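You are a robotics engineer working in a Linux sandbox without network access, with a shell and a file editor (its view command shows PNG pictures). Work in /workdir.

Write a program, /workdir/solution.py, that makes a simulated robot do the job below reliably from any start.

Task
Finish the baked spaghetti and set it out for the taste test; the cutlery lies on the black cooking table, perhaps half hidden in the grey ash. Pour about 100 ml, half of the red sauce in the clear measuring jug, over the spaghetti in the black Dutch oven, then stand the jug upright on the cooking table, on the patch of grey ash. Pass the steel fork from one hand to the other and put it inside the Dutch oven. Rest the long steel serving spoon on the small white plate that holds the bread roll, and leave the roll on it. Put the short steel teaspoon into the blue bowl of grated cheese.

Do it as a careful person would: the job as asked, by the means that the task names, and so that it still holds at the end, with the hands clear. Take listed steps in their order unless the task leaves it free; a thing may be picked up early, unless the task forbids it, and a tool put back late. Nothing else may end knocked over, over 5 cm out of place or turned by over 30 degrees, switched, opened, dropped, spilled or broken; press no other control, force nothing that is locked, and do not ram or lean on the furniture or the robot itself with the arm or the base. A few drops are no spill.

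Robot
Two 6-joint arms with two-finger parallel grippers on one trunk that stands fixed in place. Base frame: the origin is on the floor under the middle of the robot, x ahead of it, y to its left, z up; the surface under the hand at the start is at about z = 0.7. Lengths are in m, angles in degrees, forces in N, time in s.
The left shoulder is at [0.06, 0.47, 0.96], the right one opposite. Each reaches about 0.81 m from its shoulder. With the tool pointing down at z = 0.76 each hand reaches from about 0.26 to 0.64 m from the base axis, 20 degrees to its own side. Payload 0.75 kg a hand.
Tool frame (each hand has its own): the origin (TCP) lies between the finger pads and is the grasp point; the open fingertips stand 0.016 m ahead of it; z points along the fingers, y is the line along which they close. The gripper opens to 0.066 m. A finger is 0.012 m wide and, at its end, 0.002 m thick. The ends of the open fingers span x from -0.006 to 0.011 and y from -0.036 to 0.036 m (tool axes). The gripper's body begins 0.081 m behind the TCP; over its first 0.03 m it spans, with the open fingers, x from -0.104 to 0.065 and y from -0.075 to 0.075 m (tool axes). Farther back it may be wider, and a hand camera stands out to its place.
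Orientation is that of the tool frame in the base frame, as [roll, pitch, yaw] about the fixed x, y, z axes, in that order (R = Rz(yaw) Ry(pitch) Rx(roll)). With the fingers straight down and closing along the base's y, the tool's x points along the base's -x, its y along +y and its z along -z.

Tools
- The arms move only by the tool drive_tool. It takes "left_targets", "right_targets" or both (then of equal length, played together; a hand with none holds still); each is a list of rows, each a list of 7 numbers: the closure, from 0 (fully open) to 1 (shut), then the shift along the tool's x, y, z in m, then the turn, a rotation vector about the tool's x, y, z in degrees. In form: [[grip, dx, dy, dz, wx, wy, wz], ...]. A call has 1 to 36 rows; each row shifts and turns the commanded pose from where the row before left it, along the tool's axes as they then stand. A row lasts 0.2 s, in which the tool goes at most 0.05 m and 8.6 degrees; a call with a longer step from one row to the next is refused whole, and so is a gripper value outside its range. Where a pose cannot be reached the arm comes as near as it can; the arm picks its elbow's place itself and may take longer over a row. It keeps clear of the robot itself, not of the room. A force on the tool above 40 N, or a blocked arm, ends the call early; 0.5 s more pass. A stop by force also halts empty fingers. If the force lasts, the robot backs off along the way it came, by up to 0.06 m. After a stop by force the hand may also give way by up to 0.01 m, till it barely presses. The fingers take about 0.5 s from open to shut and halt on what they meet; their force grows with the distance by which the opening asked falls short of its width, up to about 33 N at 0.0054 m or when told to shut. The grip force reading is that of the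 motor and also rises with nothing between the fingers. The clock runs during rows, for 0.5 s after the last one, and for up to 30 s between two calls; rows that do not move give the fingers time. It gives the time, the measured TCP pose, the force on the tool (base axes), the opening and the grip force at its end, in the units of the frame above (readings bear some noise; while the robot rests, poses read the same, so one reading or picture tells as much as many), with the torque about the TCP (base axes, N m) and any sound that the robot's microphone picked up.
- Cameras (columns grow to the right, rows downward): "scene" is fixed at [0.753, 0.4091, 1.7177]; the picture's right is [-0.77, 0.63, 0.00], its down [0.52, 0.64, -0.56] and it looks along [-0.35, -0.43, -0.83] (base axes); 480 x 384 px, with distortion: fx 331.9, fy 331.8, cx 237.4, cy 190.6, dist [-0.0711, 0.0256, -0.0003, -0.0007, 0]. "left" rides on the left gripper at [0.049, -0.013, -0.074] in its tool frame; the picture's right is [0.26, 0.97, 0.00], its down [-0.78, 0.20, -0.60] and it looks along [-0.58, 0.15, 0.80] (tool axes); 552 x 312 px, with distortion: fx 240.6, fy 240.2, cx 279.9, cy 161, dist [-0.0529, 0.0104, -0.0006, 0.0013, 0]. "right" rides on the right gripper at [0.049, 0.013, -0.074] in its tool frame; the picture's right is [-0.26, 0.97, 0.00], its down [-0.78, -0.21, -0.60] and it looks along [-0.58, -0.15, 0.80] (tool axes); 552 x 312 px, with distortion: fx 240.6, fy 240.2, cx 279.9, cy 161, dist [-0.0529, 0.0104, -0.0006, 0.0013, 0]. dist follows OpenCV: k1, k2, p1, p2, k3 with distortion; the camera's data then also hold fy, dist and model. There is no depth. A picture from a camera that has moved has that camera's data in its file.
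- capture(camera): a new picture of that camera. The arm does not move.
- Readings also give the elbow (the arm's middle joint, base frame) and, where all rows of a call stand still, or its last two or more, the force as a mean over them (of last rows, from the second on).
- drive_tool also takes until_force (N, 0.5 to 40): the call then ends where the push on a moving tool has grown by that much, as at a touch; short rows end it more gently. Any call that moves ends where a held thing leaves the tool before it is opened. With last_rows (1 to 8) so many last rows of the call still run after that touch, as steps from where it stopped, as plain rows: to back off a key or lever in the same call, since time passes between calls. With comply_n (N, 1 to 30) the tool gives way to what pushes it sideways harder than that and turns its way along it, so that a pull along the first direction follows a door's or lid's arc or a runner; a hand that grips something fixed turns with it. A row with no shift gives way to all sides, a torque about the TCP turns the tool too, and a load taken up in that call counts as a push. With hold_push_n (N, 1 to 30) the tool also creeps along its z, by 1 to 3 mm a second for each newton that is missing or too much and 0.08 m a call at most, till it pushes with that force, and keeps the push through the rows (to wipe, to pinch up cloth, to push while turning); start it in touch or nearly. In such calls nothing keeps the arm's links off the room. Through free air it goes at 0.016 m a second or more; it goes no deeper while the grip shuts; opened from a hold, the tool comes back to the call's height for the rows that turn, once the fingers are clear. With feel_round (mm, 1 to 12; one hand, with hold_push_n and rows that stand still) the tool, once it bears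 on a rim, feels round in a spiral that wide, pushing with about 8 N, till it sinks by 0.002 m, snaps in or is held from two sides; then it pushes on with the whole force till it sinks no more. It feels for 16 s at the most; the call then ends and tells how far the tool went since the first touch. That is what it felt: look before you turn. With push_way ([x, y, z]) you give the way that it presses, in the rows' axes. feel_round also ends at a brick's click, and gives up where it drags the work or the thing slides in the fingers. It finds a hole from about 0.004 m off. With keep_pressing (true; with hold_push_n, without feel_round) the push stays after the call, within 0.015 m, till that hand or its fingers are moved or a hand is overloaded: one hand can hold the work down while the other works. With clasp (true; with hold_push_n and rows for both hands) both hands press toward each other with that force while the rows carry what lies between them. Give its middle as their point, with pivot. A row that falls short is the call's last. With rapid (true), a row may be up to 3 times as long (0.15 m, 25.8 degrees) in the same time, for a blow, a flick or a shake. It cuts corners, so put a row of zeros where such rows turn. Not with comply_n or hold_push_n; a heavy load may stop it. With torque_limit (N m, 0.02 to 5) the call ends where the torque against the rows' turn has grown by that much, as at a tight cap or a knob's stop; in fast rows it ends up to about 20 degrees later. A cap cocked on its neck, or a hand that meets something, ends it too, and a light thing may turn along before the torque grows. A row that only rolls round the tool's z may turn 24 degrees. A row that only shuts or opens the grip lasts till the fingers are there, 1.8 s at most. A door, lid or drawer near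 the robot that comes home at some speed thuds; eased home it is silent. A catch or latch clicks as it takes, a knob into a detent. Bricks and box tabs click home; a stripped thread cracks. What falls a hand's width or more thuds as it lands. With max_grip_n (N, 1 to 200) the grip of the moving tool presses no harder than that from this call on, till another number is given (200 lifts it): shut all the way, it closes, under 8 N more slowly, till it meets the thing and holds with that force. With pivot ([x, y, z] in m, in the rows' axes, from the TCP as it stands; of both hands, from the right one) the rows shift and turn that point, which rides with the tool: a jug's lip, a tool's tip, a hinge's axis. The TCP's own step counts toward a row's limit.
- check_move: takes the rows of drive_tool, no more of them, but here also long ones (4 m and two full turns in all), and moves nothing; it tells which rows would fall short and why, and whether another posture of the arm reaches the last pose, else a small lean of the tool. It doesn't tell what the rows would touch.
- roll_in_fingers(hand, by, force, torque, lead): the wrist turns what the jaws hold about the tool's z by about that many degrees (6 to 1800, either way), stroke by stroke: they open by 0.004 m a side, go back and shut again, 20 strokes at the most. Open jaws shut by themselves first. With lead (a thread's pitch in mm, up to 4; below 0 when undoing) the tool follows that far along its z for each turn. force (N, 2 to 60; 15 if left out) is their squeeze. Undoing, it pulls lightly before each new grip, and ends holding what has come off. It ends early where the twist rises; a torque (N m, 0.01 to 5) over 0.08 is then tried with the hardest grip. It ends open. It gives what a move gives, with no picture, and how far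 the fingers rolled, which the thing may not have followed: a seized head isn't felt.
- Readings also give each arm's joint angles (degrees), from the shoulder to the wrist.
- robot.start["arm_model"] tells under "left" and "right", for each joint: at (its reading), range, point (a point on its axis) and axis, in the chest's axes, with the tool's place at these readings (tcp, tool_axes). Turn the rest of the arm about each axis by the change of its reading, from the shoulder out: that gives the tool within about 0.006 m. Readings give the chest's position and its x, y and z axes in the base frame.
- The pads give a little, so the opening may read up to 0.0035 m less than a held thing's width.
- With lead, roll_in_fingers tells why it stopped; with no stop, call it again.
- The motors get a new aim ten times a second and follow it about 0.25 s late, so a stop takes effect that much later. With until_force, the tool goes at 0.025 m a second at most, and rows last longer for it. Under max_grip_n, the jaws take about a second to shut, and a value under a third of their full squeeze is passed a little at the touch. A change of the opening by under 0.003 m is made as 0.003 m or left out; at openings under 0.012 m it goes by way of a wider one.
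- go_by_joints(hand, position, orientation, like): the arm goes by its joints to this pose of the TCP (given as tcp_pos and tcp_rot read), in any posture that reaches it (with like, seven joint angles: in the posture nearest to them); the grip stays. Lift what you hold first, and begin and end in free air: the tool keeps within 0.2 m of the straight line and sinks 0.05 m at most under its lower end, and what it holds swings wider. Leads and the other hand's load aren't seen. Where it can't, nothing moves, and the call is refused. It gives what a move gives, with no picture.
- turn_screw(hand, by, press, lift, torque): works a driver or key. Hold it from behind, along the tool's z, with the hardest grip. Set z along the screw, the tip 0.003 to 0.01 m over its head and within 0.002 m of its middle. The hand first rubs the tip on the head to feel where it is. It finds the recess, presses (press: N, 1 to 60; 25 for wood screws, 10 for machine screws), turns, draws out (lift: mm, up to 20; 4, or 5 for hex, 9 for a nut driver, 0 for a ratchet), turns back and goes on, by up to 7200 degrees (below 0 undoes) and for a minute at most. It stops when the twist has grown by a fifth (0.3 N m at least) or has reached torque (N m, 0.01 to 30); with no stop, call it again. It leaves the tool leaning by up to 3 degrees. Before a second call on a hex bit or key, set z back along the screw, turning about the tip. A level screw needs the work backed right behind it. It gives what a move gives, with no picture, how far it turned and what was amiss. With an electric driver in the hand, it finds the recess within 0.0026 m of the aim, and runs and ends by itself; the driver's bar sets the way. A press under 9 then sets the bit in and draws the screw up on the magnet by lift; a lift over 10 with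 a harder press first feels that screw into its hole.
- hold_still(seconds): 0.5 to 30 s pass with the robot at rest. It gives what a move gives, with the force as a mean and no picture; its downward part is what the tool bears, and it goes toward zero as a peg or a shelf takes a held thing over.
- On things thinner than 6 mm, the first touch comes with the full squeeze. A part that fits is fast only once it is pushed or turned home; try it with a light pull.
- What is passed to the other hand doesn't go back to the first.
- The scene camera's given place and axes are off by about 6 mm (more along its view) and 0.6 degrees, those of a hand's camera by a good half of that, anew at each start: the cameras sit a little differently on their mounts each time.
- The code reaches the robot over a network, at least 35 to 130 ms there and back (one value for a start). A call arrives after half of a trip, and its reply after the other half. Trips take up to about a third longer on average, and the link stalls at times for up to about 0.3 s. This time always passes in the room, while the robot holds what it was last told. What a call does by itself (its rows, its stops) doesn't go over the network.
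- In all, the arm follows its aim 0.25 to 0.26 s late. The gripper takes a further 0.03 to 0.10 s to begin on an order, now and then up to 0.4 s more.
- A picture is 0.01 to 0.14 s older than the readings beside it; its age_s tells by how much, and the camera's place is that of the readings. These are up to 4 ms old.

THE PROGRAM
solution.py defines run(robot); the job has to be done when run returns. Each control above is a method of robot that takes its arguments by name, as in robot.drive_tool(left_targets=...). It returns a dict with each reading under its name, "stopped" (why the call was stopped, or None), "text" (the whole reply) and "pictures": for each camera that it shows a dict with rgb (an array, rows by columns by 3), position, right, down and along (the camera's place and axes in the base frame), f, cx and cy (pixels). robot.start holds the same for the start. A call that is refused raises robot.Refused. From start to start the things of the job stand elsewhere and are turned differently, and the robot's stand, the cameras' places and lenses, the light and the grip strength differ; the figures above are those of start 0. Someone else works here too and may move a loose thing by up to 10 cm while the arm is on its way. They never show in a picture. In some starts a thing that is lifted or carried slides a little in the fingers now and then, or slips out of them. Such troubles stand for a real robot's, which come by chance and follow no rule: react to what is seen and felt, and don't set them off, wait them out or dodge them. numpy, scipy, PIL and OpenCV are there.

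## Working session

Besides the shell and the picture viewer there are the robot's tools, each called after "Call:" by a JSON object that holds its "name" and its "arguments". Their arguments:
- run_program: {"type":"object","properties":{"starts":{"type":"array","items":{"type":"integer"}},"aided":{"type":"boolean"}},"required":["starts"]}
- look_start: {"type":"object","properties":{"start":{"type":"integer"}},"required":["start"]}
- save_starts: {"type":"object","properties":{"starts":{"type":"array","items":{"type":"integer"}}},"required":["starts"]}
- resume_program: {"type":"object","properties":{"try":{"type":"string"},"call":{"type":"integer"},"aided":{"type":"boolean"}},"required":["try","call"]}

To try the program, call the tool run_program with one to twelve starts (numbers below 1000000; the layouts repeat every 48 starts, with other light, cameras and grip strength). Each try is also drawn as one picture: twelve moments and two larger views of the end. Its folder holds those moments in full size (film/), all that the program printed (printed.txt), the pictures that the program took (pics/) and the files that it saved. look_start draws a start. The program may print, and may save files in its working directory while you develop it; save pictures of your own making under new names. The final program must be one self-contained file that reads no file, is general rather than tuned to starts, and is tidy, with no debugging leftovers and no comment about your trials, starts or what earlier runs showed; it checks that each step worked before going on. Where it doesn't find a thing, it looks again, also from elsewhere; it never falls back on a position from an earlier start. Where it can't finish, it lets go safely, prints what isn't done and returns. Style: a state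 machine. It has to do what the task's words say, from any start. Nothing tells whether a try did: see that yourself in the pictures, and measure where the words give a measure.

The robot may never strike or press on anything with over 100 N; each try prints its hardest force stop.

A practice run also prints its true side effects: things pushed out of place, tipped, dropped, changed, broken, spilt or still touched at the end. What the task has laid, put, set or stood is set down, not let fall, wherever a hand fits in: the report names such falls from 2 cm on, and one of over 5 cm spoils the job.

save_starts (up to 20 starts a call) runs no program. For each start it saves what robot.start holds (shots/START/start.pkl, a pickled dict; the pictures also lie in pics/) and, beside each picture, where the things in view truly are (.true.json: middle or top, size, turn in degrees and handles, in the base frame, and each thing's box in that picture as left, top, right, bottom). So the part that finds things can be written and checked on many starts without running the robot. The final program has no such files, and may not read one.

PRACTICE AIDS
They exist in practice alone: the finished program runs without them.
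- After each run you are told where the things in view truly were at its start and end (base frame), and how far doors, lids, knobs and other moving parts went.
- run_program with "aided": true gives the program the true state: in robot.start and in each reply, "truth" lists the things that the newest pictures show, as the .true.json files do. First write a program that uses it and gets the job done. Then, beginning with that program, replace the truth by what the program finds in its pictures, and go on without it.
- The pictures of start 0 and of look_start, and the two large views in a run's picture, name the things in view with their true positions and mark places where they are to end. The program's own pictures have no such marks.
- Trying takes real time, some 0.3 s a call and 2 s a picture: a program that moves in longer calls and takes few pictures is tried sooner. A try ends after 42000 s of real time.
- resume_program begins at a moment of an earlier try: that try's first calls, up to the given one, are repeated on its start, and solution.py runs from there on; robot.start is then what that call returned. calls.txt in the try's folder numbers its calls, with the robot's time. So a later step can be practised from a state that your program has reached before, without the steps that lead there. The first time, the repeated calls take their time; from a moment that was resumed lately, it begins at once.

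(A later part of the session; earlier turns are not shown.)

```bash
cd /workdir && cat src/c_arm.py src/d_things.py
```

```text
# ------------------------------------------------------------------ arms

class Setback(Exception):
    """A step did not go as planned; the state machine decides how to go on."""


FULL_OPENING, RELEASE = 0.066, 0.016
TIP = 0.016
# Cross sections of a finger: tool z, least and greatest tool x, thickness.
FINGER = np.array([[TIP, -0.006, 0.006, 0.003], [-0.030, -0.014, 0.016, 0.026],
                   [-0.050, -0.022, 0.026, 0.038], [-0.081, -0.020, 0.024, 0.036]])
# The gripper's body, cameras and wrist as balls: tool x, y, z and radius.
PALM = np.array([[x, y, -0.099, 0.019] for x in (-0.01, 0.01) for y in np.linspace(-0.058, 0.058, 7)]
                + [[-0.080, 0, -0.108, 0.031], [-0.045, 0, -0.110, 0.022], [0.047, -0.012, -0.096, 0.019],
                   [0.047, 0.012, -0.096, 0.019]] + [[0, 0, z, 0.038] for z in (-0.135, -0.165, -0.195)])


def finger_section(z):
    return [np.interp(-z, -FINGER[:, 0], FINGER[:, k]) for k in (1, 2, 3)]


def hand_balls(opening):
    balls = []
    for z in (0.013, 0.007, 0.0, -0.008, -0.018, -0.030, -0.045, -0.062):
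        low, high, thickness = finger_section(z)
        radius = max(thickness / 2, 0.003)
        balls += [[x, side * (opening + thickness) / 2, z, radius]
                  for x in (low + radius * 0.8, high - radius * 0.8) for side in (-1, 1)]
    return np.vstack([balls, PALM])


class Arm:
    """One arm. Poses given to it are true poses of the TCP; it converts them to its own readings."""

    ELBOW = np.array([0.06, 0.0, 0.3])
    FOREARM, HAND = 0.3, 0.1997
    LOWEST = np.array([-170, -95, 30, -160, 14, -169.0])
    HIGHEST = np.array([170, 67, 168, 160, 118, 169.0])
    SAG = np.array([0, 0.9, 0.25, 0, 0, 0])
    FRICTION = np.array([0.18, 0.8, 0.45, 0.25, 0.25, 0.25])

    def __init__(self, robot, name):
        self.robot, self.name = robot, name
        start = robot.start
        self.shoulder = np.array(start["arm_model"][name]["point"][1]) + start["chest position"]
        self.note(start)
        self.command = self.read.copy()
        self.closure = 0.0
        self.lag = np.c_[self.SAG, self.FRICTION]
        self.lag_spread = np.eye(2) * (0.3 * self.FRICTION[:, None, None]) ** 2
        self.error_weights = np.zeros(self.error_basis(self.read).shape[-1])
        self.held = None
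        self.masks = {}
        self.camera = View(start["pictures"][name])
        self.mount = inverse(self.read) @ self.camera.pose

    def note(self, reply):
        R = Rotation.from_euler("xyz", reply[self.name + "_tcp_rot"], degrees=True).as_matrix()
        self.read = make_pose(R, reply[self.name + "_tcp_pos"])
        self.opening = reply[self.name + "_gripper_width"]
        self.reply = reply

    # kinematics

    def frames(self, q):
        """The frames of the six joints and of the TCP."""
        q = np.moveaxis(np.asarray(q), -1, 0)
        waist = shift(self.shoulder) @ turn("z", q[0])
        upper = waist @ turn("y", q[1])
        fore = upper @ shift(self.ELBOW) @ turn("y", q[2])
        roll = fore @ shift(0, 0, self.FOREARM) @ turn("z", q[3])
        wrist = roll @ turn("y", q[4])
        hand = wrist @ turn("z", q[5])
        return waist, upper, fore, roll, wrist, hand, hand @ shift(0, 0, self.HAND)

    def forward(self, q):
        return self.frames(q)[-1]

    def joints(self, T):
        """Joint angles with the elbow up and the wrist bent down; the arm is stretched where T is too far."""
        wrist = T[..., :3, 3] - self.HAND * T[..., :3, 2] - self.shoulder
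        upper, offset = np.linalg.norm(self.ELBOW), np.degrees(np.arctan2(self.ELBOW[0], self.ELBOW[2]))
        span = np.linalg.norm(wrist, axis=-1)

        def arccos(x):
            return np.degrees(np.arccos(np.clip(x, -1, 1)))

        waist = bearing(wrist)
        elbow = arccos((span ** 2 - upper ** 2 - self.FOREARM ** 2) / (2 * upper * self.FOREARM)) + offset
        lift = arccos(wrist[..., 2] / span) - arccos((span ** 2 + upper ** 2 - self.FOREARM ** 2) / (2 * upper * span)) - offset
        M = turn("y", -lift - elbow) @ turn("z", -waist) @ T
        twist = np.degrees(np.arctan2(M[..., 2, 1], -M[..., 2, 0]))
        return np.stack([waist, lift, elbow, bearing(M[..., :3, 2]), arccos(M[..., 2, 2]), twist], -1)

    def leeway(self, q):
        """Degrees left to the nearest joint limit."""
        return np.minimum(q - self.LOWEST, self.HIGHEST - q).min(-1)

    def error_basis(self, T):
        """The ways in which the true pose may differ from a read one, each scaled to its usual size:
        joint offsets, sag of the joints, a misplaced base and a misplaced camera."""
        frames = self.frames(self.joints(T))
        tcp = T[..., :3, 3]
        columns = []

        def swing(axis, pivot, degrees):
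            axis = np.broadcast_to(axis, tcp.shape) * np.radians(degrees)
            columns.append(np.concatenate([np.cross(axis, tcp - pivot), axis], -1))

        def slide(axis, metres):
            columns.append(np.concatenate([np.broadcast_to(axis, tcp.shape) * metres, 0 * tcp], -1))

        weight_at = tcp - 0.1 * T[..., :3, 2]
        for frame, along, offset, sag in zip(frames, (2, 1, 1, 2, 1, 2), (1.5, 1.5, 1.5, 3, 2, 2.5), (0, 1, 2, 8, 8, 0)):
            axis, pivot = frame[..., :3, along], frame[..., :3, 3]
            swing(axis, pivot, offset)
            if sag:
                swing(axis, pivot, sag * (np.cross(weight_at - pivot, -UP) * axis).sum(-1, keepdims=True))
        for k in range(3):
            slide(np.eye(3)[k], 0.007)
            swing(np.eye(3)[k], self.shoulder, 1.2)
            slide(T[..., :3, k], 0.004)
            swing(T[..., :3, k], tcp, 1.0)
        return np.stack(columns, -1)

    def as_true(self, T):
        return nudged(T, self.error_basis(T) @ self.error_weights)

    def as_read(self, T):
        read = T
        for _ in range(2):
            read = nudged(T, -self.error_basis(read) @ self.error_weights)
        return read

    @property
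    def pose(self):
        return self.as_true(self.read)

    @property
    def load(self):
        """Points on the held thing, in the tool frame."""
        return carry(inverse(self.held.grip), self.held.shape.rough) if self.held else None

    def balls(self, T, opening=None, load=None):
        """Centres and radii of balls that cover the arm, the hand and a load (points in the tool frame)."""
        hand = hand_balls(self.opening if opening is None else opening)
        if load is not None:
            hand = np.vstack([hand, np.c_[load, np.full(len(load), 0.002)]])
        frames = self.frames(self.joints(T))
        elbow, wrist = frames[2][..., None, :3, 3], frames[3][..., None, :3, 3]
        forearm = elbow + np.linspace(0, 0.87, 8)[:, None] * (wrist - elbow)
        return np.concatenate([carry(T, hand[:, :3]), forearm], -2), np.r_[hand[:, 3], [0.034] * 8]

    def open_view(self, opening):
        """Where the hand's camera sees past the fingers (1) and where not (0)."""
        key = round(opening / 0.002)
        if key not in self.masks:
            mask = np.ones(self.camera.rgb.shape[:2], np.uint8)
            for side in (-1, 1):
                slices = []
                for z in np.linspace(TIP, -0.064, 17):
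                    low, high, thickness = finger_section(z)
                    corners = [[x, side * (opening / 2 + y), z] for x in (low, high + 0.001) for y in (0, thickness + 0.002)]
                    slices.append(self.camera.to_pixels(carry(inverse(self.mount), corners)))
                for pair in zip(slices, slices[1:]):
                    cv2.fillConvexPoly(mask, cv2.convexHull(np.vstack(pair).astype(np.int32)), 0)
            self.masks[key] = cv2.erode(mask, np.ones((15, 15))).astype(np.float32)
        return self.masks[key]

    # motion

    def take_command(self):
        """Makes the pose at which the arm stands its commanded pose."""
        pose = self.forward(self.joints(self.read) - self.lag[:, 0])
        angles = Rotation.from_matrix(pose[:3, :3]).as_euler("xyz", degrees=True)
        try:
            self.note(self.robot.go_by_joints(hand=self.name, position=pose[:3, 3].tolist(), orientation=angles.tolist(),
                                              like=self.reply[self.name + "_joint angles"]))
            self.command = pose
        except self.robot.Refused:
            self.command = self.read.copy()

    def send(self, commands, **options):
        """Drives through commanded poses, one to a row."""
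        for first in range(0, len(commands), 36):
            poses = np.concatenate([[self.command], commands[first:first + 36]])
            steps = inverse(poses[:-1]) @ poses[1:]
            turns = Rotation.from_matrix(steps[:, :3, :3]).as_rotvec(degrees=True)
            rows = np.c_[np.full(len(steps), self.closure), steps[:, :3, 3], turns].tolist()
            reply = self.robot.drive_tool(**{self.name + "_targets": rows}, **options)
            self.note(reply)
            self.command = poses[-1]
            if reply["stopped"] or "out of reach" in reply["text"]:
                self.take_command()
                raise Setback(f"the {self.name} arm was held up ({reply['stopped'] or 'out of reach'})")

    def follow(self, path, pace=1.0, free=True):
        """Moves along true poses at a share of full pace, with a lead against the joints' sag and friction.
        Free moves, which touch nothing, serve to learn both."""
        now = self.joints(self.read)
        q = self.joints(self.as_read(path))
        q += np.linspace(1, 0, len(q))[:, None] ** 4 * wrap(now - q[0])
        poses = self.forward(q)
        distance, angle = apart(poses[:-1], poses[1:])
        effort = np.maximum(np.maximum(distance / 0.028, angle / 6.0), np.abs(np.diff(q, axis=0)).max(1) / 9.0)
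        effort = np.r_[0, np.cumsum(effort / pace + 1e-9)]
        count = int(np.ceil(effort[-1])) + 2
        speed = np.minimum(np.minimum(np.arange(count) + 1, count - np.arange(count)), 3)
        times = np.cumsum(speed) / speed.sum() * effort[-1]
        q = np.stack([np.interp(times, effort, q[:, k]) for k in range(6)], -1)

        sag, friction = self.lag.T
        lead = np.clip((self.joints(self.command) - now + sag) / friction, -1, 1)
        commands, last = [self.command], now
        for row in q:
            lead, last = np.clip(lead + (row - last) / 0.06, -1, 1), row
            aim = self.forward(row - sag + lead * friction)
            distance, angle = apart(commands[-1], aim)
            parts = int(max(distance / 0.046, angle / 8.0)) + 1
            commands += list(nudged(commands[-1], np.outer(np.arange(1, parts + 1) / parts, difference(commands[-1], aim))))
        self.send(np.array(commands[1:]))
        if free:
            self.learn_lag(self.joints(self.read) - q[-1], lead, np.abs(q[-1] - now)[1:].max())

    def learn_lag(self, miss, lead, travel):
        """One step of a Kalman filter for each joint's sag and friction; both change with the posture."""
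        drift = self.FRICTION * (0.08 + 0.008 * min(travel, 40))
        spread = self.lag_spread + np.eye(2) * drift[:, None, None] ** 2
        effect = np.c_[np.ones(6), -lead]
        shared = (spread @ effect[..., None])[..., 0]
        noise = 0.08 ** 2 + ((1 - np.abs(lead)) * self.FRICTION) ** 2
        gain = shared / ((effect * shared).sum(1) + noise)[:, None]
        self.lag += gain * np.clip(miss, -1.5, 1.5)[:, None]
        self.lag[:, 1] = np.clip(self.lag[:, 1], 0.2 * self.FRICTION, 3 * self.FRICTION)
        self.lag_spread = spread - gain[:, :, None] * shared[:, None]

    def settle(self, goal, within=0.0015, tries=4):
        """Corrects the pose until the TCP is near the goal; returns the distance left."""
        for _ in range(tries):
            distance, angle = apart(self.pose, goal)
            if distance < within and angle < within * 500:
                break
            self.follow(line(self.pose, goal), 0.4)
        return apart(self.pose, goal)[0]

    def set_opening(self, opening, **options):
        self.closure = float(np.clip(1 - opening / FULL_OPENING, 0, 1))
        self.send(np.array([self.command] * 2), **options)

    def wait(self, seconds):
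        self.note(self.robot.hold_still(seconds=seconds))


# ------------------------------------------------------------------ things

PORTION = 100.0
SAUCE_RADIUS, SAUCE_BOTTOM = 0.0497, 0.005


def resampled(curve, step):
    """Evenly spaced points along a polyline, and its directions there."""
    curve = np.asarray(curve, float)
    along = np.r_[0, np.cumsum(np.linalg.norm(np.diff(curve, axis=0), axis=1))]
    marks = np.linspace(0, along[-1], max(int(along[-1] / step), 1) + 1)
    ends = np.stack([np.interp(marks, along, part) for part in curve.T], -1)
    return (ends[1:] + ends[:-1]) / 2, unit(np.diff(ends, axis=0))


def ring(radius, z, count=72):
    return heading(np.linspace(0, 360, count + 1)) * np.reshape(radius, (-1, 1)) + UP * z


def turned_surface(profile, step=0.007):
    """Points on the surface that a profile of (radius, height) sweeps round the z axis."""
    samples = np.vstack([profile[:1], resampled(profile, step)[0], profile[-1:]])
    return np.vstack([ring(r, z, int(2 * np.pi * r / step) + 1) for r, z in samples])


class Shape:
    """A thing's form in its own frame, whose origin is on the table under it.

    `curves` show as edges in pictures, `patches` are points of known colour and `surface` serves to
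    keep clear of the thing. `usual` is the evidence that pictures give of it. A round thing has a `radius`.
    """

    def __init__(self, curves, surface, usual, patches=(), radius=0.0, step=0.006):
        parts = [resampled(curve, step) for curve in curves]
        self.outline, self.tangents = (np.vstack(part) for part in zip(*parts))
        self.surface, self.usual, self.patches, self.radius = surface, usual, patches, radius
        self.rough = surface[np.unique(np.round(surface / 0.022), axis=0, return_index=True)[1]]
        self.height = surface[:, 2].max()


class Cutlery(Shape):
    """A piece of cutlery, from its stations (x towards the head, half width, height of its edge)."""

    def __init__(self, stations, balance, extra=()):
        self.stations, self.balance = np.array(stations), balance
        sides = [self.stations * [1, side, 1] for side in (1, -1)]
        edge = np.vstack([resampled(self.stations, 0.005)[0], self.stations[[0, -1]]])
        surface = np.vstack([edge * [1, share, 1] for share in (-1, 0, 1)])
        super().__init__(sides + list(extra), surface, 0.5, step=0.004)
        self.tail, self.head = self.stations[[0, -1], 0]

    def at(self, x):
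        """The point of the middle line at x."""
        return np.stack([x, np.zeros_like(x), np.interp(x, self.stations[:, 0], self.stations[:, 2])], -1)

    def width(self, x):
        return 2 * np.interp(x, self.stations[:, 0], self.stations[:, 1])


def spoon_bowl(first, last, half_width, low, high):
    a = np.radians(np.linspace(12, 180, 12))
    share = (1 - np.cos(a)) / 2
    return np.c_[first + (last - first) * share, half_width * np.sin(a) * (1 + 0.1 * np.cos(a)), low + (high - low) * share].tolist()


def jug_shape(volume):
    """The jug with so many ml of sauce, its handle along x."""
    level = SAUCE_BOTTOM + volume * 1e-6 / (np.pi * SAUCE_RADIUS ** 2)
    rim = ring(0.0595 + 0.012 * np.exp(-((np.linspace(0, 360, 145) - 180) / 17) ** 2), 0.145, 144)
    bar = np.array([[0.060, 0, 0.134], [0.085, 0, 0.134], [0.096, 0, 0.128], [0.099, 0, 0.115], [0.099, 0, 0.040]])
    sides = [bar + [0, y, 0] for y in (-0.01, 0.01)]
    surface = np.vstack([turned_surface([(0.049, 0), (0.060, 0.145)]), rim] + [resampled(side, 0.005)[0] for side in sides])
    patches = [("sauce", np.vstack([ring(0.02, level, 6), ring(0.04, level, 12)]), 1.0)]
    return Shape([rim, ring(SAUCE_RADIUS, level)] + sides, surface, 0.5, patches, 0.06, step=0.005)


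def table_shape():
    """The left end of the table, from its near left corner."""
    def border(inset):
        return np.array([[inset, -0.42, 0], [inset, -inset, 0], [TABLE_DEPTH - 0.03, -inset, 0]])

    patches = [("slate", resampled(border(inset), 0.02)[0], weight) for inset, weight in ((0.018, 1.0), (-0.012, -1.0))]
    return Shape([border(0.0), border(0.005)], border(0.0), 0.85, patches, step=0.015)


SHAPES = {
    "table": table_shape(),
    "jug": jug_shape(2 * PORTION),
    "oven": Shape([ring(0.161, 0.153), ring(0.143, 0.09)],
                  turned_surface([(0.15, 0), (0.165, 0.11), (0.192, 0.135), (0.165, 0.155), (0.146, 0.155), (0.14, 0.115),
                                  (0.115, 0.115), (0.10, 0.10), (0.0, 0.102)], 0.009), 0.8,
                  [("pale", np.vstack([ring(0.06, 0.09, 8), ring(0.13, 0.09, 24)]), 2.0), ("pale", ring(0.153, 0.15, 24), -2.0)],
                  0.163, step=0.012),
    "plate": Shape([ring(0.080, 0.019)], turned_surface([(0.045, 0.009), (0.080, 0.019)], 0.005), 1.3,
                   [("bread", ring(0.015, 0.04, 8), 0.6), ("pale", ring(0.068, 0.017, 16), 1.0), ("pale", ring(0.092, 0.02, 16), -0.5)], 0.08),
    "roll": Shape([ring(0.044, 0.024)], turned_surface([(0.042, 0.012), (0.045, 0.022), (0.040, 0.034), (0.026, 0.046), (0.0, 0.051)], 0.005), 0.7,
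                  [("bread", ring(0.034, 0.03, 16), 1.5), ("bread", ring(0.056, 0.035, 16), -1.5)], 0.045),
    "bowl": Shape([ring(0.0525, 0.055)], turned_surface([(0.035, 0.0), (0.046, 0.025), (0.0525, 0.056), (0.042, 0.033), (0.0, 0.033)], 0.005), 0.8,
                  [("blue", ring(0.047, 0.05, 16), 1.0), ("cheese", ring(0.015, 0.025, 8), 0.7)], 0.0525),
    "serving spoon": Cutlery([[-0.134, 0.002, 0.002], [-0.128, 0.009, 0.002], [-0.08, 0.0078, 0.004], [-0.03, 0.006, 0.011],
                              [0.015, 0.0037, 0.017], [0.044, 0.004, 0.018]] + spoon_bowl(0.052, 0.134, 0.0288, 0.016, 0.018), 0.03),
    "fork": Cutlery([[-0.0975, 0.002, 0.002], [-0.093, 0.0052, 0.002], [-0.04, 0.0045, 0.0065], [0.002, 0.0027, 0.011],
                     [0.014, 0.003, 0.012], [0.035, 0.0104, 0.008], [0.048, 0.0125, 0.006], [0.07, 0.012, 0.009],
                     [0.0975, 0.0105, 0.019]], 0.0,
                    [[[0.05, y, 0.006], [0.07, y, 0.009], [0.0975, y, 0.019]] for y in (-0.0065, 0, 0.0065)]),
    "teaspoon": Cutlery([[-0.07, 0.001, 0.001], [-0.066, 0.0045, 0.001], [-0.045, 0.0038, 0.003], [0.005, 0.0019, 0.0105],
                         [0.021, 0.0022, 0.0125]] + spoon_bowl(0.026, 0.069, 0.0145, 0.011, 0.011), 0.008),
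}
CUTLERY = ("serving spoon", "fork", "teaspoon")


class Thing:
    """A thing of the job. `pose` is None until it is found; while it is held, `grip` is the tool's pose in its frame."""

    def __init__(self, name, pose=None):
        self.name, self.shape, self.pose = name, SHAPES[name], pose
        self.grip = None
        self.done = False

    @property
    def centre(self):
        return self.pose[:3, 3]

    @property
    def standing(self):
        """Whether it rests at a known place."""
        return self.pose is not None and self.grip is None

    def points(self):
        return carry(self.pose, self.shape.surface)


def lying(x, y, yaw):
    """Poses of things that stand or lie on the table."""
    return shift(x, y, TABLE_Z) @ turn("z", yaw)


class Grips:
    """Ways to take a thing: poses of the tool in its frame, their costs, the fingers' opening on the way in,
    and the least and the greatest opening once they hold it."""

    def __init__(self, poses, costs, opening, widths):
        self.poses, self.costs, self.opening, self.widths = poses, costs + np.zeros(len(poses)), opening, widths


def edge_grips(name, places, best):
    """From above on the edges of a handle, leaning along it, the fingertips clear of the table."""
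    x, lean, flip = combinations(places, (-35, -18, 0, 18, 35), (0, 180))
    spots, angle = SHAPES[name].at(x), np.radians(np.abs(lean))
    depth = np.minimum((spots[:, 2] - 0.002 - 0.005 * np.sin(angle)) / np.cos(angle), 0.009)
    poses = shift(spots) @ turn("y", 180 + lean) @ turn("z", flip) @ shift(0, 0, depth - TIP)
    return Grips(poses, np.abs(x - best) / 0.025 + (lean / 35) ** 2 + (0.009 - depth) / 0.004, 0.028, (0.0004, 0.016))


def side_grips(places):
    """From the side on the flat faces of the fork's handle, to take it from the other hand."""
    x, side, flip = combinations(places, (-90, 90), (0, 180))
    poses = shift(SHAPES["fork"].at(x)) @ turn("x", side) @ turn("z", flip) @ shift(0, 0, -0.003)
    return Grips(poses, 0.0, 0.034, (0.0004, 0.012))


def wall_grips():
    """On the jug's wall, away from the handle and the spout."""
    side, angle, flip = combinations((-1, 1), np.arange(35, 146, 15), (-90, 90))
    poses = turn("z", side * angle) @ shift(0.0585, 0, 0.145) @ turn("y", 5) @ turn("x", 180) @ turn("z", flip) @ shift(0, 0, 0.022)
    return Grips(poses, 0.0, 0.036, (0.001, 0.007))


# For pouring, one finger lies on the handle's bar and the other inside the wall, so that the jug cannot swing.
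POURING_GRIPS = Grips(shift(0.0775, 0, 0.108) @ turn("x", 180) @ turn("z", [-90, 90]), [0.0, 1.0], FULL_OPENING, (0.042, 0.054))
GRIPS = {
    "jug": wall_grips(),
    "serving spoon": edge_grips("serving spoon", (-0.02, -0.005, 0.01, 0.025), 0.0),
    "fork": edge_grips("fork", (-0.02, -0.008, 0.004), 0.0),
    "teaspoon": edge_grips("teaspoon", (-0.014, -0.004, 0.006), 0.0),
}
```

```bash
cd /workdir && cat src/e_room.py src/f_finding.py src/g_watch.py src/h_sauce.py
```

```text
# ------------------------------------------------------------------ planning

class Room:
    """What is known of the surroundings, and the ways through them.
    `floor` is the height under which a moving arm must not go unless it is at work there."""

    PLATFORM_EDGE, PLATFORM_TOP = 0.18, 0.835
    RAILING_TOP = 1.13
    OVER_ALL, OVER_TABLE = 0.87, 0.725
    DIRECTIONS = unit([d for d in np.ndindex(3, 3, 3) if d != (1, 1, 1)] - np.ones(3))

    def __init__(self, arms):
        self.arms = arms
        self.things = {name: Thing(name) for name in ("oven", "plate", "roll", "bowl", "jug") + CUTLERY}
        self.table = Thing("table")
        self.floor = self.OVER_ALL

    @property
    def wall(self):
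        """Where the wind shield and the railing stand behind the table."""
        return self.table.centre[0] + TABLE_DEPTH if self.table.standing else 0.59

    def obstacles(self, ignore=(), arm=None):
        """A search tree of points on the things, and on an arm."""
        clouds = [thing.points() for thing in self.things.values() if thing.standing and thing not in ignore]
        if arm:
            centres, radii = arm.balls(arm.pose, load=arm.load)
            clouds.append((centres[:, None] + radii[:, None, None] * self.DIRECTIONS).reshape(-1, 3))
        return cKDTree(np.vstack(clouds + [[[9.0, 9.0, 9.0]]]))

    def other(self, arm):
        return self.arms[1 - self.arms.index(arm)]

    def gaps(self, tree, centres, radii, floor=0.0):
        """The free space round balls."""
        x, z = centres[..., 0], centres[..., 2]
        gap = np.minimum(tree.query(centres, distance_upper_bound=0.07)[0], 0.07)
        gap = np.minimum(gap, np.maximum(self.wall - x, z - self.RAILING_TOP))
        gap = np.minimum(gap, np.hypot(np.maximum(x - self.PLATFORM_EDGE, 0), np.maximum(z - self.PLATFORM_TOP, 0)))
        return np.minimum(gap, z - floor) - radii

    def clearance(self, arm, poses, tree, opening=None, load=None, floor=0.0):
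        """The least free space round an arm at each of the poses; -1 where the arm cannot take the pose."""
        result = np.full(poses.shape[:-2], -1.0)
        near = arm.leeway(arm.joints(poses)) > -20
        if near.any():
            near[near] = arm.leeway(arm.joints(arm.as_read(poses[near]))) > 0
        if near.any():
            centres, radii = arm.balls(poses[near], opening, load)
            gaps = self.gaps(tree, centres, radii, floor).min(-1)
            camera = carry(poses[near], PALM[14:15, :3])
            folded = np.linalg.norm(centres[:, -8:] - camera, axis=-1).min(-1) < 0.072
            result[near] = np.where(folded, -1.0, gaps)
        return result

    def difficulty(self, arm, poses, opening, ignore):
        """The cost of taking or leaving something at each of the poses; infinite where the hand does not fit in."""
        ways = np.stack([poses, withdrawn(poses, 0.035), withdrawn(poses, 0.075), raised(poses, 0.07)])
        gap = self.clearance(arm, ways, self.obstacles(ignore), opening).min(0)
        leeway = arm.leeway(arm.joints(arm.as_read(ways))).min(0)
        cost = np.maximum(0.022 - gap, 0) / 0.006 + np.maximum(12 - leeway, 0) / 5
        return np.where((gap > 0.006) & (leeway > 2), cost, np.inf)

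    def transfers(self, arm, thing, grips, goals, costs, ignore=(), count=1):
        """The cheapest ways (cost, grip, goal) for an arm to bring a thing to one of the goals."""
        if arm.held is thing:
            poses, first = thing.grip[None], np.zeros(1)
        else:
            poses = grips.poses
            first = grips.costs + self.difficulty(arm, thing.pose @ poses, grips.opening, (thing,))
        total = (first[:, None] + costs).ravel()
        order = np.argsort(total)[:min(np.isfinite(total).sum(), 40000)]
        grip, goal = np.divmod(order, len(goals))
        within = arm.leeway(arm.joints(goals[goal] @ poses[grip])) > -6
        order, grip, goal = order[within], grip[within], goal[within]
        opening = min(grips.opening, np.mean(grips.widths) + RELEASE)
        found = []
        for start in range(0, len(order), 300):
            if len(found) >= count and total[order[start]] > found[count - 1][0] - 0.5:
                break
            part = slice(start, start + 300)
            full = total[order[part]] + self.difficulty(arm, goals[goal[part]] @ poses[grip[part]], opening, (thing, *ignore))
            found += [way for way in zip(full, poses[grip[part]], goals[goal[part]]) if np.isfinite(way[0])]
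            found.sort(key=lambda way: way[0])
        return found[:count]

    def free_places(self, thing, spots, turns=30, ignore=()):
        """Poses at the given spots of the table in which a thing has room, and their costs."""
        k, yaw = combinations(np.arange(len(spots)), np.arange(0, 360, turns))
        poses = lying(spots[k, 0], spots[k, 1], yaw)
        points = carry(poses, thing.shape.rough)
        foot = carry(inverse(self.table.pose), points[:, thing.shape.rough[:, 2] < 0.025])
        gap = self.gaps(self.obstacles((thing, *ignore)), points, 0.0).min(-1)
        gap = np.minimum(gap, np.minimum(foot[..., 0], -foot[..., 1]).min(-1))
        for other in self.things.values():
            if other.standing and other is not thing and other.shape.radius:
                gap = np.minimum(gap, np.linalg.norm(spots[k, :2] - other.centre[:2], axis=1) - other.shape.radius)
        return poses[gap > 0.016], np.maximum(0.04 - gap[gap > 0.016], 0) / 0.01

    def passable(self, arm, path, tree, margin):
        """Whether the arm can follow a path; near its ends it may be as close to things as it is at those ends."""
        q = arm.joints(path)
        if np.abs(np.diff(q, axis=0)).max() > 25:
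            return False
        gaps = self.clearance(arm, path, tree, load=arm.load, floor=self.floor)
        travelled = np.r_[0, np.cumsum(apart(path[:-1], path[1:])[0])]
        needed = np.minimum(gaps[0] - 0.003 + 0.15 * travelled, gaps[-1] - 0.003 + 0.15 * (travelled[-1] - travelled))
        if gaps[0] < -0.5:
            gaps, needed = gaps[travelled > 0.02], 0 * needed[travelled > 0.02]
        return bool(len(gaps) and np.all(gaps >= np.clip(needed, -0.02, margin)))

    def route(self, arm, goal):
        """A free path to a pose, or None."""
        start, tree = arm.pose, self.obstacles(arm=self.other(arm))
        for margin in (0.03, 0.012):
            for height in min(start[2, 3], goal[2, 3]) + np.array([0, 0.015, 0.04, 0.08, 0.13, 0.18, 0.24, 0.30]):
                A, B = (raised(T, max(0, height - T[2, 3])) for T in (start, goal))
                for middle in self.ways(arm, A, B):
                    path = np.concatenate([line(start, A), middle, line(B, goal)])
                    if self.passable(arm, path, tree, margin):
                        return path
        return None

    @staticmethod
    def ways(arm, A, B):
        """Ways from A to B. They keep an upright hand upright."""
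        a, b = arm.joints(A), arm.joints(B)
        share = np.linspace(0, 1, int(np.abs(b - a).max() / 1.5) + 2)[:, None]
        for bulge in (0, 12, 25):
            yield arm.forward(a + share * (b - a) + np.sin(np.pi * share) * [0, -bulge, 0.6 * bulge, 0, 0.4 * bulge, 0])
        yield line(A, B)

    def outlooks(self, arm, points, distance, slants, earlier=()):
        """Poses from which the arm's camera sees most of the points, best first.
        Directions from which earlier views have seen a point count for less."""
        points = np.asarray(points)
        slant, side, aim, roll = combinations(slants, np.arange(0, 360, 30), (-6, -22), np.arange(0, 360, 20))
        cameras = (shift(points.mean(0)) @ turn("z", side) @ turn("y", 180 - slant) @ shift(0, 0, -distance)
                   @ turn("z", roll) @ turn("x", aim))
        poses = cameras @ inverse(arm.mount)
        usable = self.clearance(arm, poses, self.obstacles(arm=self.other(arm)), load=arm.load, floor=self.floor) > 0.025
        usable &= arm.leeway(arm.joints(poses)) > 8
        poses, cameras = poses[usable], cameras[usable]
        if not len(poses):
            return poses
        eyes = cameras[:, None, :3, 3]
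        gain = pick(arm.open_view(arm.opening), arm.camera.to_pixels(carry(inverse(cameras), points)))
        gain *= self.unhidden(eyes, points)
        for view in earlier:
            alike = np.exp(-(np.linalg.norm(unit(eyes - points) - unit(view.eye - points), axis=-1) / 0.5) ** 2)
            gain *= 1 - view.sample(view.open_view, points) * (0.3 + 0.6 * alike)
        travel = np.abs(arm.joints(poses) - arm.joints(arm.read)).max(1)
        return poses[np.argsort(-gain.sum(1) * (1 - travel / 1200))]

    def unhidden(self, eyes, points):
        """Whether the lines from the eyes to the points pass by the platform and the tall things."""
        rise = eyes - points
        spots = points + rise * ((self.PLATFORM_TOP - points[:, 2]) / rise[..., 2])[..., None]
        free = (spots[..., 0] > self.PLATFORM_EDGE) | (points[:, 2] > self.PLATFORM_TOP)
        for thing in self.things.values():
            if not (thing.standing and thing.shape.radius):
                continue
            centre, top = thing.pose[:3, 3], thing.pose[2, 3] + thing.shape.height
            outside = np.linalg.norm((points - centre)[:, :2], axis=-1) > thing.shape.radius + 0.05 * (thing.name == "jug")
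            for share in (0.5, 1.0):
                spots = points + rise * (share * np.maximum(top - points[:, 2], 0) / rise[..., 2])[..., None]
                free &= ~outside | (np.linalg.norm((spots - centre)[..., :2], axis=-1) > thing.shape.radius)
        return free


# ------------------------------------------------------------------ finding things

def edge_support(view, shape, poses, blur):
    """For each pose and outline point, how well the picture's edges run along the outline."""
    points = carry(poses, shape.outline)
    here = view.project(points)
    onward = view.project(carry(poses, shape.outline + 0.002 * shape.tangents))
    return (pick(view.edges(blur), here) * doubled(onward - here)).sum(-1)


def colour_support(view, shape, poses):
    return sum(weight * view.sample(view.colour(colour), carry(poses, points)).mean(-1)
               for colour, points, weight in shape.patches)


def in_sight(view, shape, pose):
    """The share of a thing's outline that lies in the open part of a picture."""
    return view.sample(view.open_view, carry(pose, shape.outline)).mean()


def support(views, shape, poses, step=0.0):
    """How well the pictures bear out each of the poses, which lie `step` apart."""
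    total = np.zeros(poses.shape[:-2])
    for view in views:
        pixels = step * view.K[0, 0] / np.linalg.norm(view.eye - poses.reshape(-1, 4, 4)[0, :3, 3])
        blur = 0.6 if pixels < 1.3 else 1.2 if pixels < 2.6 else 2.4
        total += edge_support(view, shape, poses, blur).mean(-1) + 0.15 * colour_support(view, shape, poses)
    return total


def refine(views, shape, pose, reach=0.008, turning=True):
    """The best pose on the table within about `reach` of the given one."""
    views = [view for view in views if in_sight(view, shape, pose) > 0.15]
    lever = np.abs(shape.outline[:, 0]).max()
    step = reach / 2
    while step > 0.0002:
        span = np.arange(-2, 3) * step
        x, y, yaw = combinations(span, span, np.degrees(span / lever) if turning else [0])
        poses = pose @ shift(x, y, 0) @ turn("z", yaw)
        pose = poses[np.argmax(support(views, shape, poses, step) - 1e-3 * np.hypot(x, y))]
        step /= 2.2
    return pose


def evidence(views, shape, pose):
    """The mean support of a pose in the pictures that show it, and how many whole sightings these make."""
    sight = sum(in_sight(view, shape, pose) for view in views)
    return float(support(views, shape, pose[None])[0] / max(sight, 0.5)), sight


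def peaks(scores, poses, count, spacing):
    """The best poses that lie apart from each other."""
    scores, found = scores.copy(), []
    for _ in range(count):
        found.append(poses[np.argmax(scores)])
        scores[np.linalg.norm(poses[:, :2, 3] - found[-1][:2, 3], axis=1) < spacing] = -np.inf
    return found


def find_by_colour(views, shape, low, high):
    """The pose of a thing whose origin lies between the given corners."""
    poses = shift(level_grid(low, high, 0.008, TABLE_Z).reshape(-1, 3))
    scores = sum(colour_support(view, shape, poses) for view in views)
    found = np.array([refine(views, shape, pose, 0.012, not shape.radius) for pose in peaks(scores, poses, 2, 0.03)])
    return found[np.argmax(support(views, shape, found))]


def find_handle(views, shape, pose):
    """The jug's pose with its handle, and by how much it beats other turns of the jug."""
    yaws = np.arange(0, 360, 3.0)
    poses = pose @ turn("z", yaws)
    scores = support(views, shape, poses, 0.002)
    best = np.argmax(scores)
    others = scores[np.abs(wrap(yaws - yaws[best])) > 25]
    return refine(views, shape, poses[best], 0.003), (scores[best] - others.max()) / others.std()


class EdgeStack:
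    """The edges of several pictures, laid on levels just above the table and averaged."""

    STEP = 0.0015
    LEVELS = np.array([0.003, 0.008, 0.013, 0.018])

    def __init__(self, views, low, high):
        self.grid = level_grid(low, high, self.STEP, TABLE_Z)
        self.fields = []
        for level in self.LEVELS:
            total, sight = 0, 0
            for view in views:
                points = self.grid + level * UP
                pixels = view.project(points)
                steep = np.clip(2 * unit(view.eye - points)[..., 2] - 0.7, 0, 1).astype(np.float32)
                total = total + edge_field(pick(view.rgb, pixels), steep * pick(view.uncluttered, pixels), 0.8)
                sight = sight + steep * pick(view.open_view, pixels)
            self.fields.append(total / (sight + 0.7)[..., None])

    def candidates(self, shape, count):
        """The poses in which a shape's outline gathers the most edges."""
        pad = int(np.abs(shape.outline).max() / self.STEP) + 6
        fields = [np.pad(np.clip(field, -0.8, 0.8).transpose(2, 0, 1), ((0, 0), (pad, pad), (pad, pad))) for field in self.fields]
        rows, columns = self.grid.shape[:2]
        levels = np.abs(shape.outline[:, 2:] - self.LEVELS).argmin(1)
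        poses, scores = [], []
        for yaw in np.arange(0, 360, 0.0035 * 57.3 / shape.head):
            spin = turn("z", yaw)
            cells = np.round(carry(spin, shape.outline)[:, :2] / self.STEP).astype(int) + pad
            wanted = doubled(carry(spin, shape.tangents)[:, 1::-1])
            total = np.zeros((rows, columns), np.float32)
            for (i, j), level, (c, s) in list(zip(cells, levels, wanted))[::2]:
                for part, weight in zip(fields[level], (c, s)):
                    cv2.scaleAdd(part[i:i + rows, j:j + columns], weight, total, total)
            tops = np.flatnonzero(total == cv2.dilate(total, np.ones((15, 15))))
            tops = tops[np.argsort(-total.flat[tops])[:4]]
            poses += [shift(self.grid.reshape(-1, 3)[k]) @ spin for k in tops]
            scores += list(total.flat[tops])
        poses, scores, found = np.array(poses), np.array(scores), []
        for _ in range(count):
            found.append(poses[np.argmax(scores)])
            distance, angle = apart(poses, found[-1])
            scores[(distance < 0.015) & (angle < 20)] = -np.inf
        return np.array(found)


def hulls(thing):
    """Clouds of points whose convex hulls together cover what is opaque of a thing."""
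    points = thing.points()
    x, _, z = thing.shape.surface.T
    if thing.name == "jug":
        return [points[(z < 0.045) & (x < 0.06)]]
    if thing.name in CUTLERY:
        return [points[x < 0.3 * thing.shape.head], points[x > 0.25 * thing.shape.head]]
    return [points]

# ------------------------------------------------------------------ looking and moving about

class Workplace:
    """The arms, the room and the pictures taken so far."""

    def __init__(self, robot):
        self.robot = robot
        self.left, self.right = self.arms = [Arm(robot, name) for name in ("left", "right")]
        self.room = Room(self.arms)
        self.things = self.room.things
        self.map = TableMap(self.arms)
        self.views = []
        self.table = None

    def other(self, arm):
        return self.left if arm is self.right else self.right

    def go(self, arm, goal, level=False, pace=1.0):
        path = self.room.route(arm, goal, level=level)
        if path is None:
            raise Setback(f"the {arm.name} arm has no free way")
        arm.follow(path, pace)

    def park(self, arm):
        rest = shift(0.28, arm.shoulder[1], 1.12) @ turn("y", 180)
        if apart(arm.pose, rest)[0] > 0.03:
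            self.go(arm, rest)

    def snap(self, arm):
        """Takes a picture with a hand's camera and finds from where it was taken."""
        view = View(self.robot.capture(camera=arm.name)["pictures"][arm.name], arm)
        self.map.add(view, first=not self.map.views)
        self.views.append(view)
        return view

    def overview(self):
        return View(self.robot.capture(camera="scene")["pictures"]["scene"])

    def look(self, arm, points, distance, slants, earlier=(), worth=1.0):
        """Goes where the camera sees the points well, and takes a picture."""
        for pose in self.room.outlooks(arm, points, distance, slants, earlier, worth)[:30]:
            path = self.room.route(arm, pose)
            if path is not None:
                arm.follow(path)
                return self.snap(arm)
        raise Setback(f"the {arm.name} hand finds no place to look from")



# ------------------------------------------------------------------ measuring the sauce

class Gauge:
    """Measures the sauce in the held jug by fitting its outline in the pictures of the hand's camera.

    The unknowns are the jug's pose in the hand, the error of the hand's read tilt and the volume (ml).
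    """

    RIM = 0.145
    LIP = np.array([-0.0715, 0.0, 0.145])
    SPREAD = np.r_[[0.004] * 3, np.radians([2.5, 2.5, 2.5, 1.0, 1.0]), 200.0]

    def __init__(self, grip, volume):
        self.in_hand = inverse(grip) @ shift(0, 0, 0.1)
        self.state = np.r_[np.zeros(8), volume]

    @property
    def volume(self):
        return self.state[-1]

    @classmethod
    def volume_under(cls, up, level):
        """The volume inside the jug below a plane, which is given in the jug's frame."""
        z = np.linspace(SAUCE_BOTTOM, cls.RIM, 281)
        chord = np.clip((level - up[2] * z) / (max(np.hypot(up[0], up[1]), 0.01) * SAUCE_RADIUS), -1, 1)
        areas = SAUCE_RADIUS ** 2 * (np.arccos(-chord) + chord * np.sqrt(1 - chord ** 2))
        return (areas[1:] + areas[:-1]).sum() / 2 * (z[1] - z[0]) * 1e6

    @classmethod
    def tilt_for(cls, volume):
        """The tilt at which the jug keeps just this volume."""
        def kept(tilt):
            up = turn("y", tilt)[:3, 2]
            return cls.volume_under(up, up @ [-SAUCE_RADIUS, 0, cls.RIM])
        return optimize.brentq(lambda tilt: kept(tilt) - volume, 0, 89)

    def body(self, up, volume):
        """Points on the edges of the sauce, in the jug's frame."""
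        level = optimize.brentq(lambda level: self.volume_under(up, level) - np.clip(volume, 5, 900), -0.1, 0.2)
        depth = level - up[2] * SAUCE_BOTTOM
        wet = np.degrees(np.arccos(np.clip(-depth / max(np.hypot(up[0], up[1]) * SAUCE_RADIUS, 1e-6), -1, 1)))
        foot = SAUCE_RADIUS * heading(bearing(-up) + np.linspace(-wet, wet, 61)) + SAUCE_BOTTOM * UP
        rise = np.clip((level - foot @ up) / max(up[2], 1e-3), 0, self.RIM - SAUCE_BOTTOM)
        return np.vstack([foot, foot + rise[:, None] * UP])

    def jug_in_hand(self, state=None):
        return nudged(self.in_hand, (self.state if state is None else state)[:6]) @ shift(0, 0, -0.1)

    def outline(self, view, state):
        """The corners of the sauce's outline as slopes of the camera's rays, and the sides' outward normals."""
        jug = view.true_tool @ self.jug_in_hand(state)
        points = view.local(carry(jug, self.body(unit(jug[2, :3] + np.r_[state[6:8], 0]), state[-1])))
        slopes = points[:, :2] / points[:, 2:]
        corners = slopes[cv2.convexHull(slopes.astype(np.float32), returnPoints=False)[:, 0]]
        return corners, unit(np.roll(corners, -1, 0) - corners) @ [[0, -1], [1, 0]]

    def border(self, view, state, reach):
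        """Where the red ends in the picture, sought within `reach` pixels across the expected outline."""
        corners, _ = self.outline(view, state)
        points, tangents = resampled(np.vstack([corners, corners[:1]]), 4 / view.K[0, 0])
        offsets = np.arange(-reach - 2, reach + 2.1, 0.5) / view.K[0, 0]
        lines = points[:, None] + offsets[:, None] * (tangents @ [[0, -1], [1, 0]])[:, None]
        pixels = view.to_pixels(np.dstack([lines, np.ones(lines.shape[:2])]))
        red = pick(cv2.GaussianBlur(view.rgb.astype(np.float32) @ np.float32([1, -2, 1]), (0, 0), 0.8), pixels)
        clear = pick(view.open_view, pixels) > 0.99
        drop = (red[:, :-6] - red[:, 6:]) * (clear[:, :-6] & clear[:, 6:])
        best = drop.argmax(1)
        weight = np.maximum(drop - 0.6 * drop.max(1, keepdims=True), 0) * (np.abs(np.arange(drop.shape[1]) - best[:, None]) < 6)
        found = (weight[..., None] * lines[:, 3:-3]).sum(1) / (weight.sum(1)[:, None] + 1e-9)
        sure = (drop.max(1) > 0.2 * np.percentile(red[:, :4], 75)) & (clear.mean(1) > 0.8)
        return found[sure]

    def fit(self, views, trust=1.0):
        """Updates the unknowns from pictures of one and the same volume. The higher the trust, the less
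        the jug is taken to have moved in the hand. Returns the length of outline (pixels) that fits in each."""
        before = self.state

        def misses(state, borders):
            parts = []
            for view, border in zip(views, borders):
                corners, normals = self.outline(view, state)
                parts.append((border @ normals.T - (corners * normals).sum(1)).max(1) * view.K[0, 0])
            return parts

        def residuals(state, borders):
            return np.concatenate(misses(state, borders) + [(state - before) / self.SPREAD * np.r_[[trust] * 8, 1]])

        for reach in (20, 12, 6, 3):
            borders = [self.border(view, self.state, reach) for view in views]
            self.state = optimize.least_squares(residuals, self.state, args=(borders,), x_scale=self.SPREAD, loss="cauchy",
                                                f_scale=reach / 4, max_nfev=15).x
        return [4 * int((np.abs(miss) < 1).sum()) for miss in misses(self.state, borders)]
```

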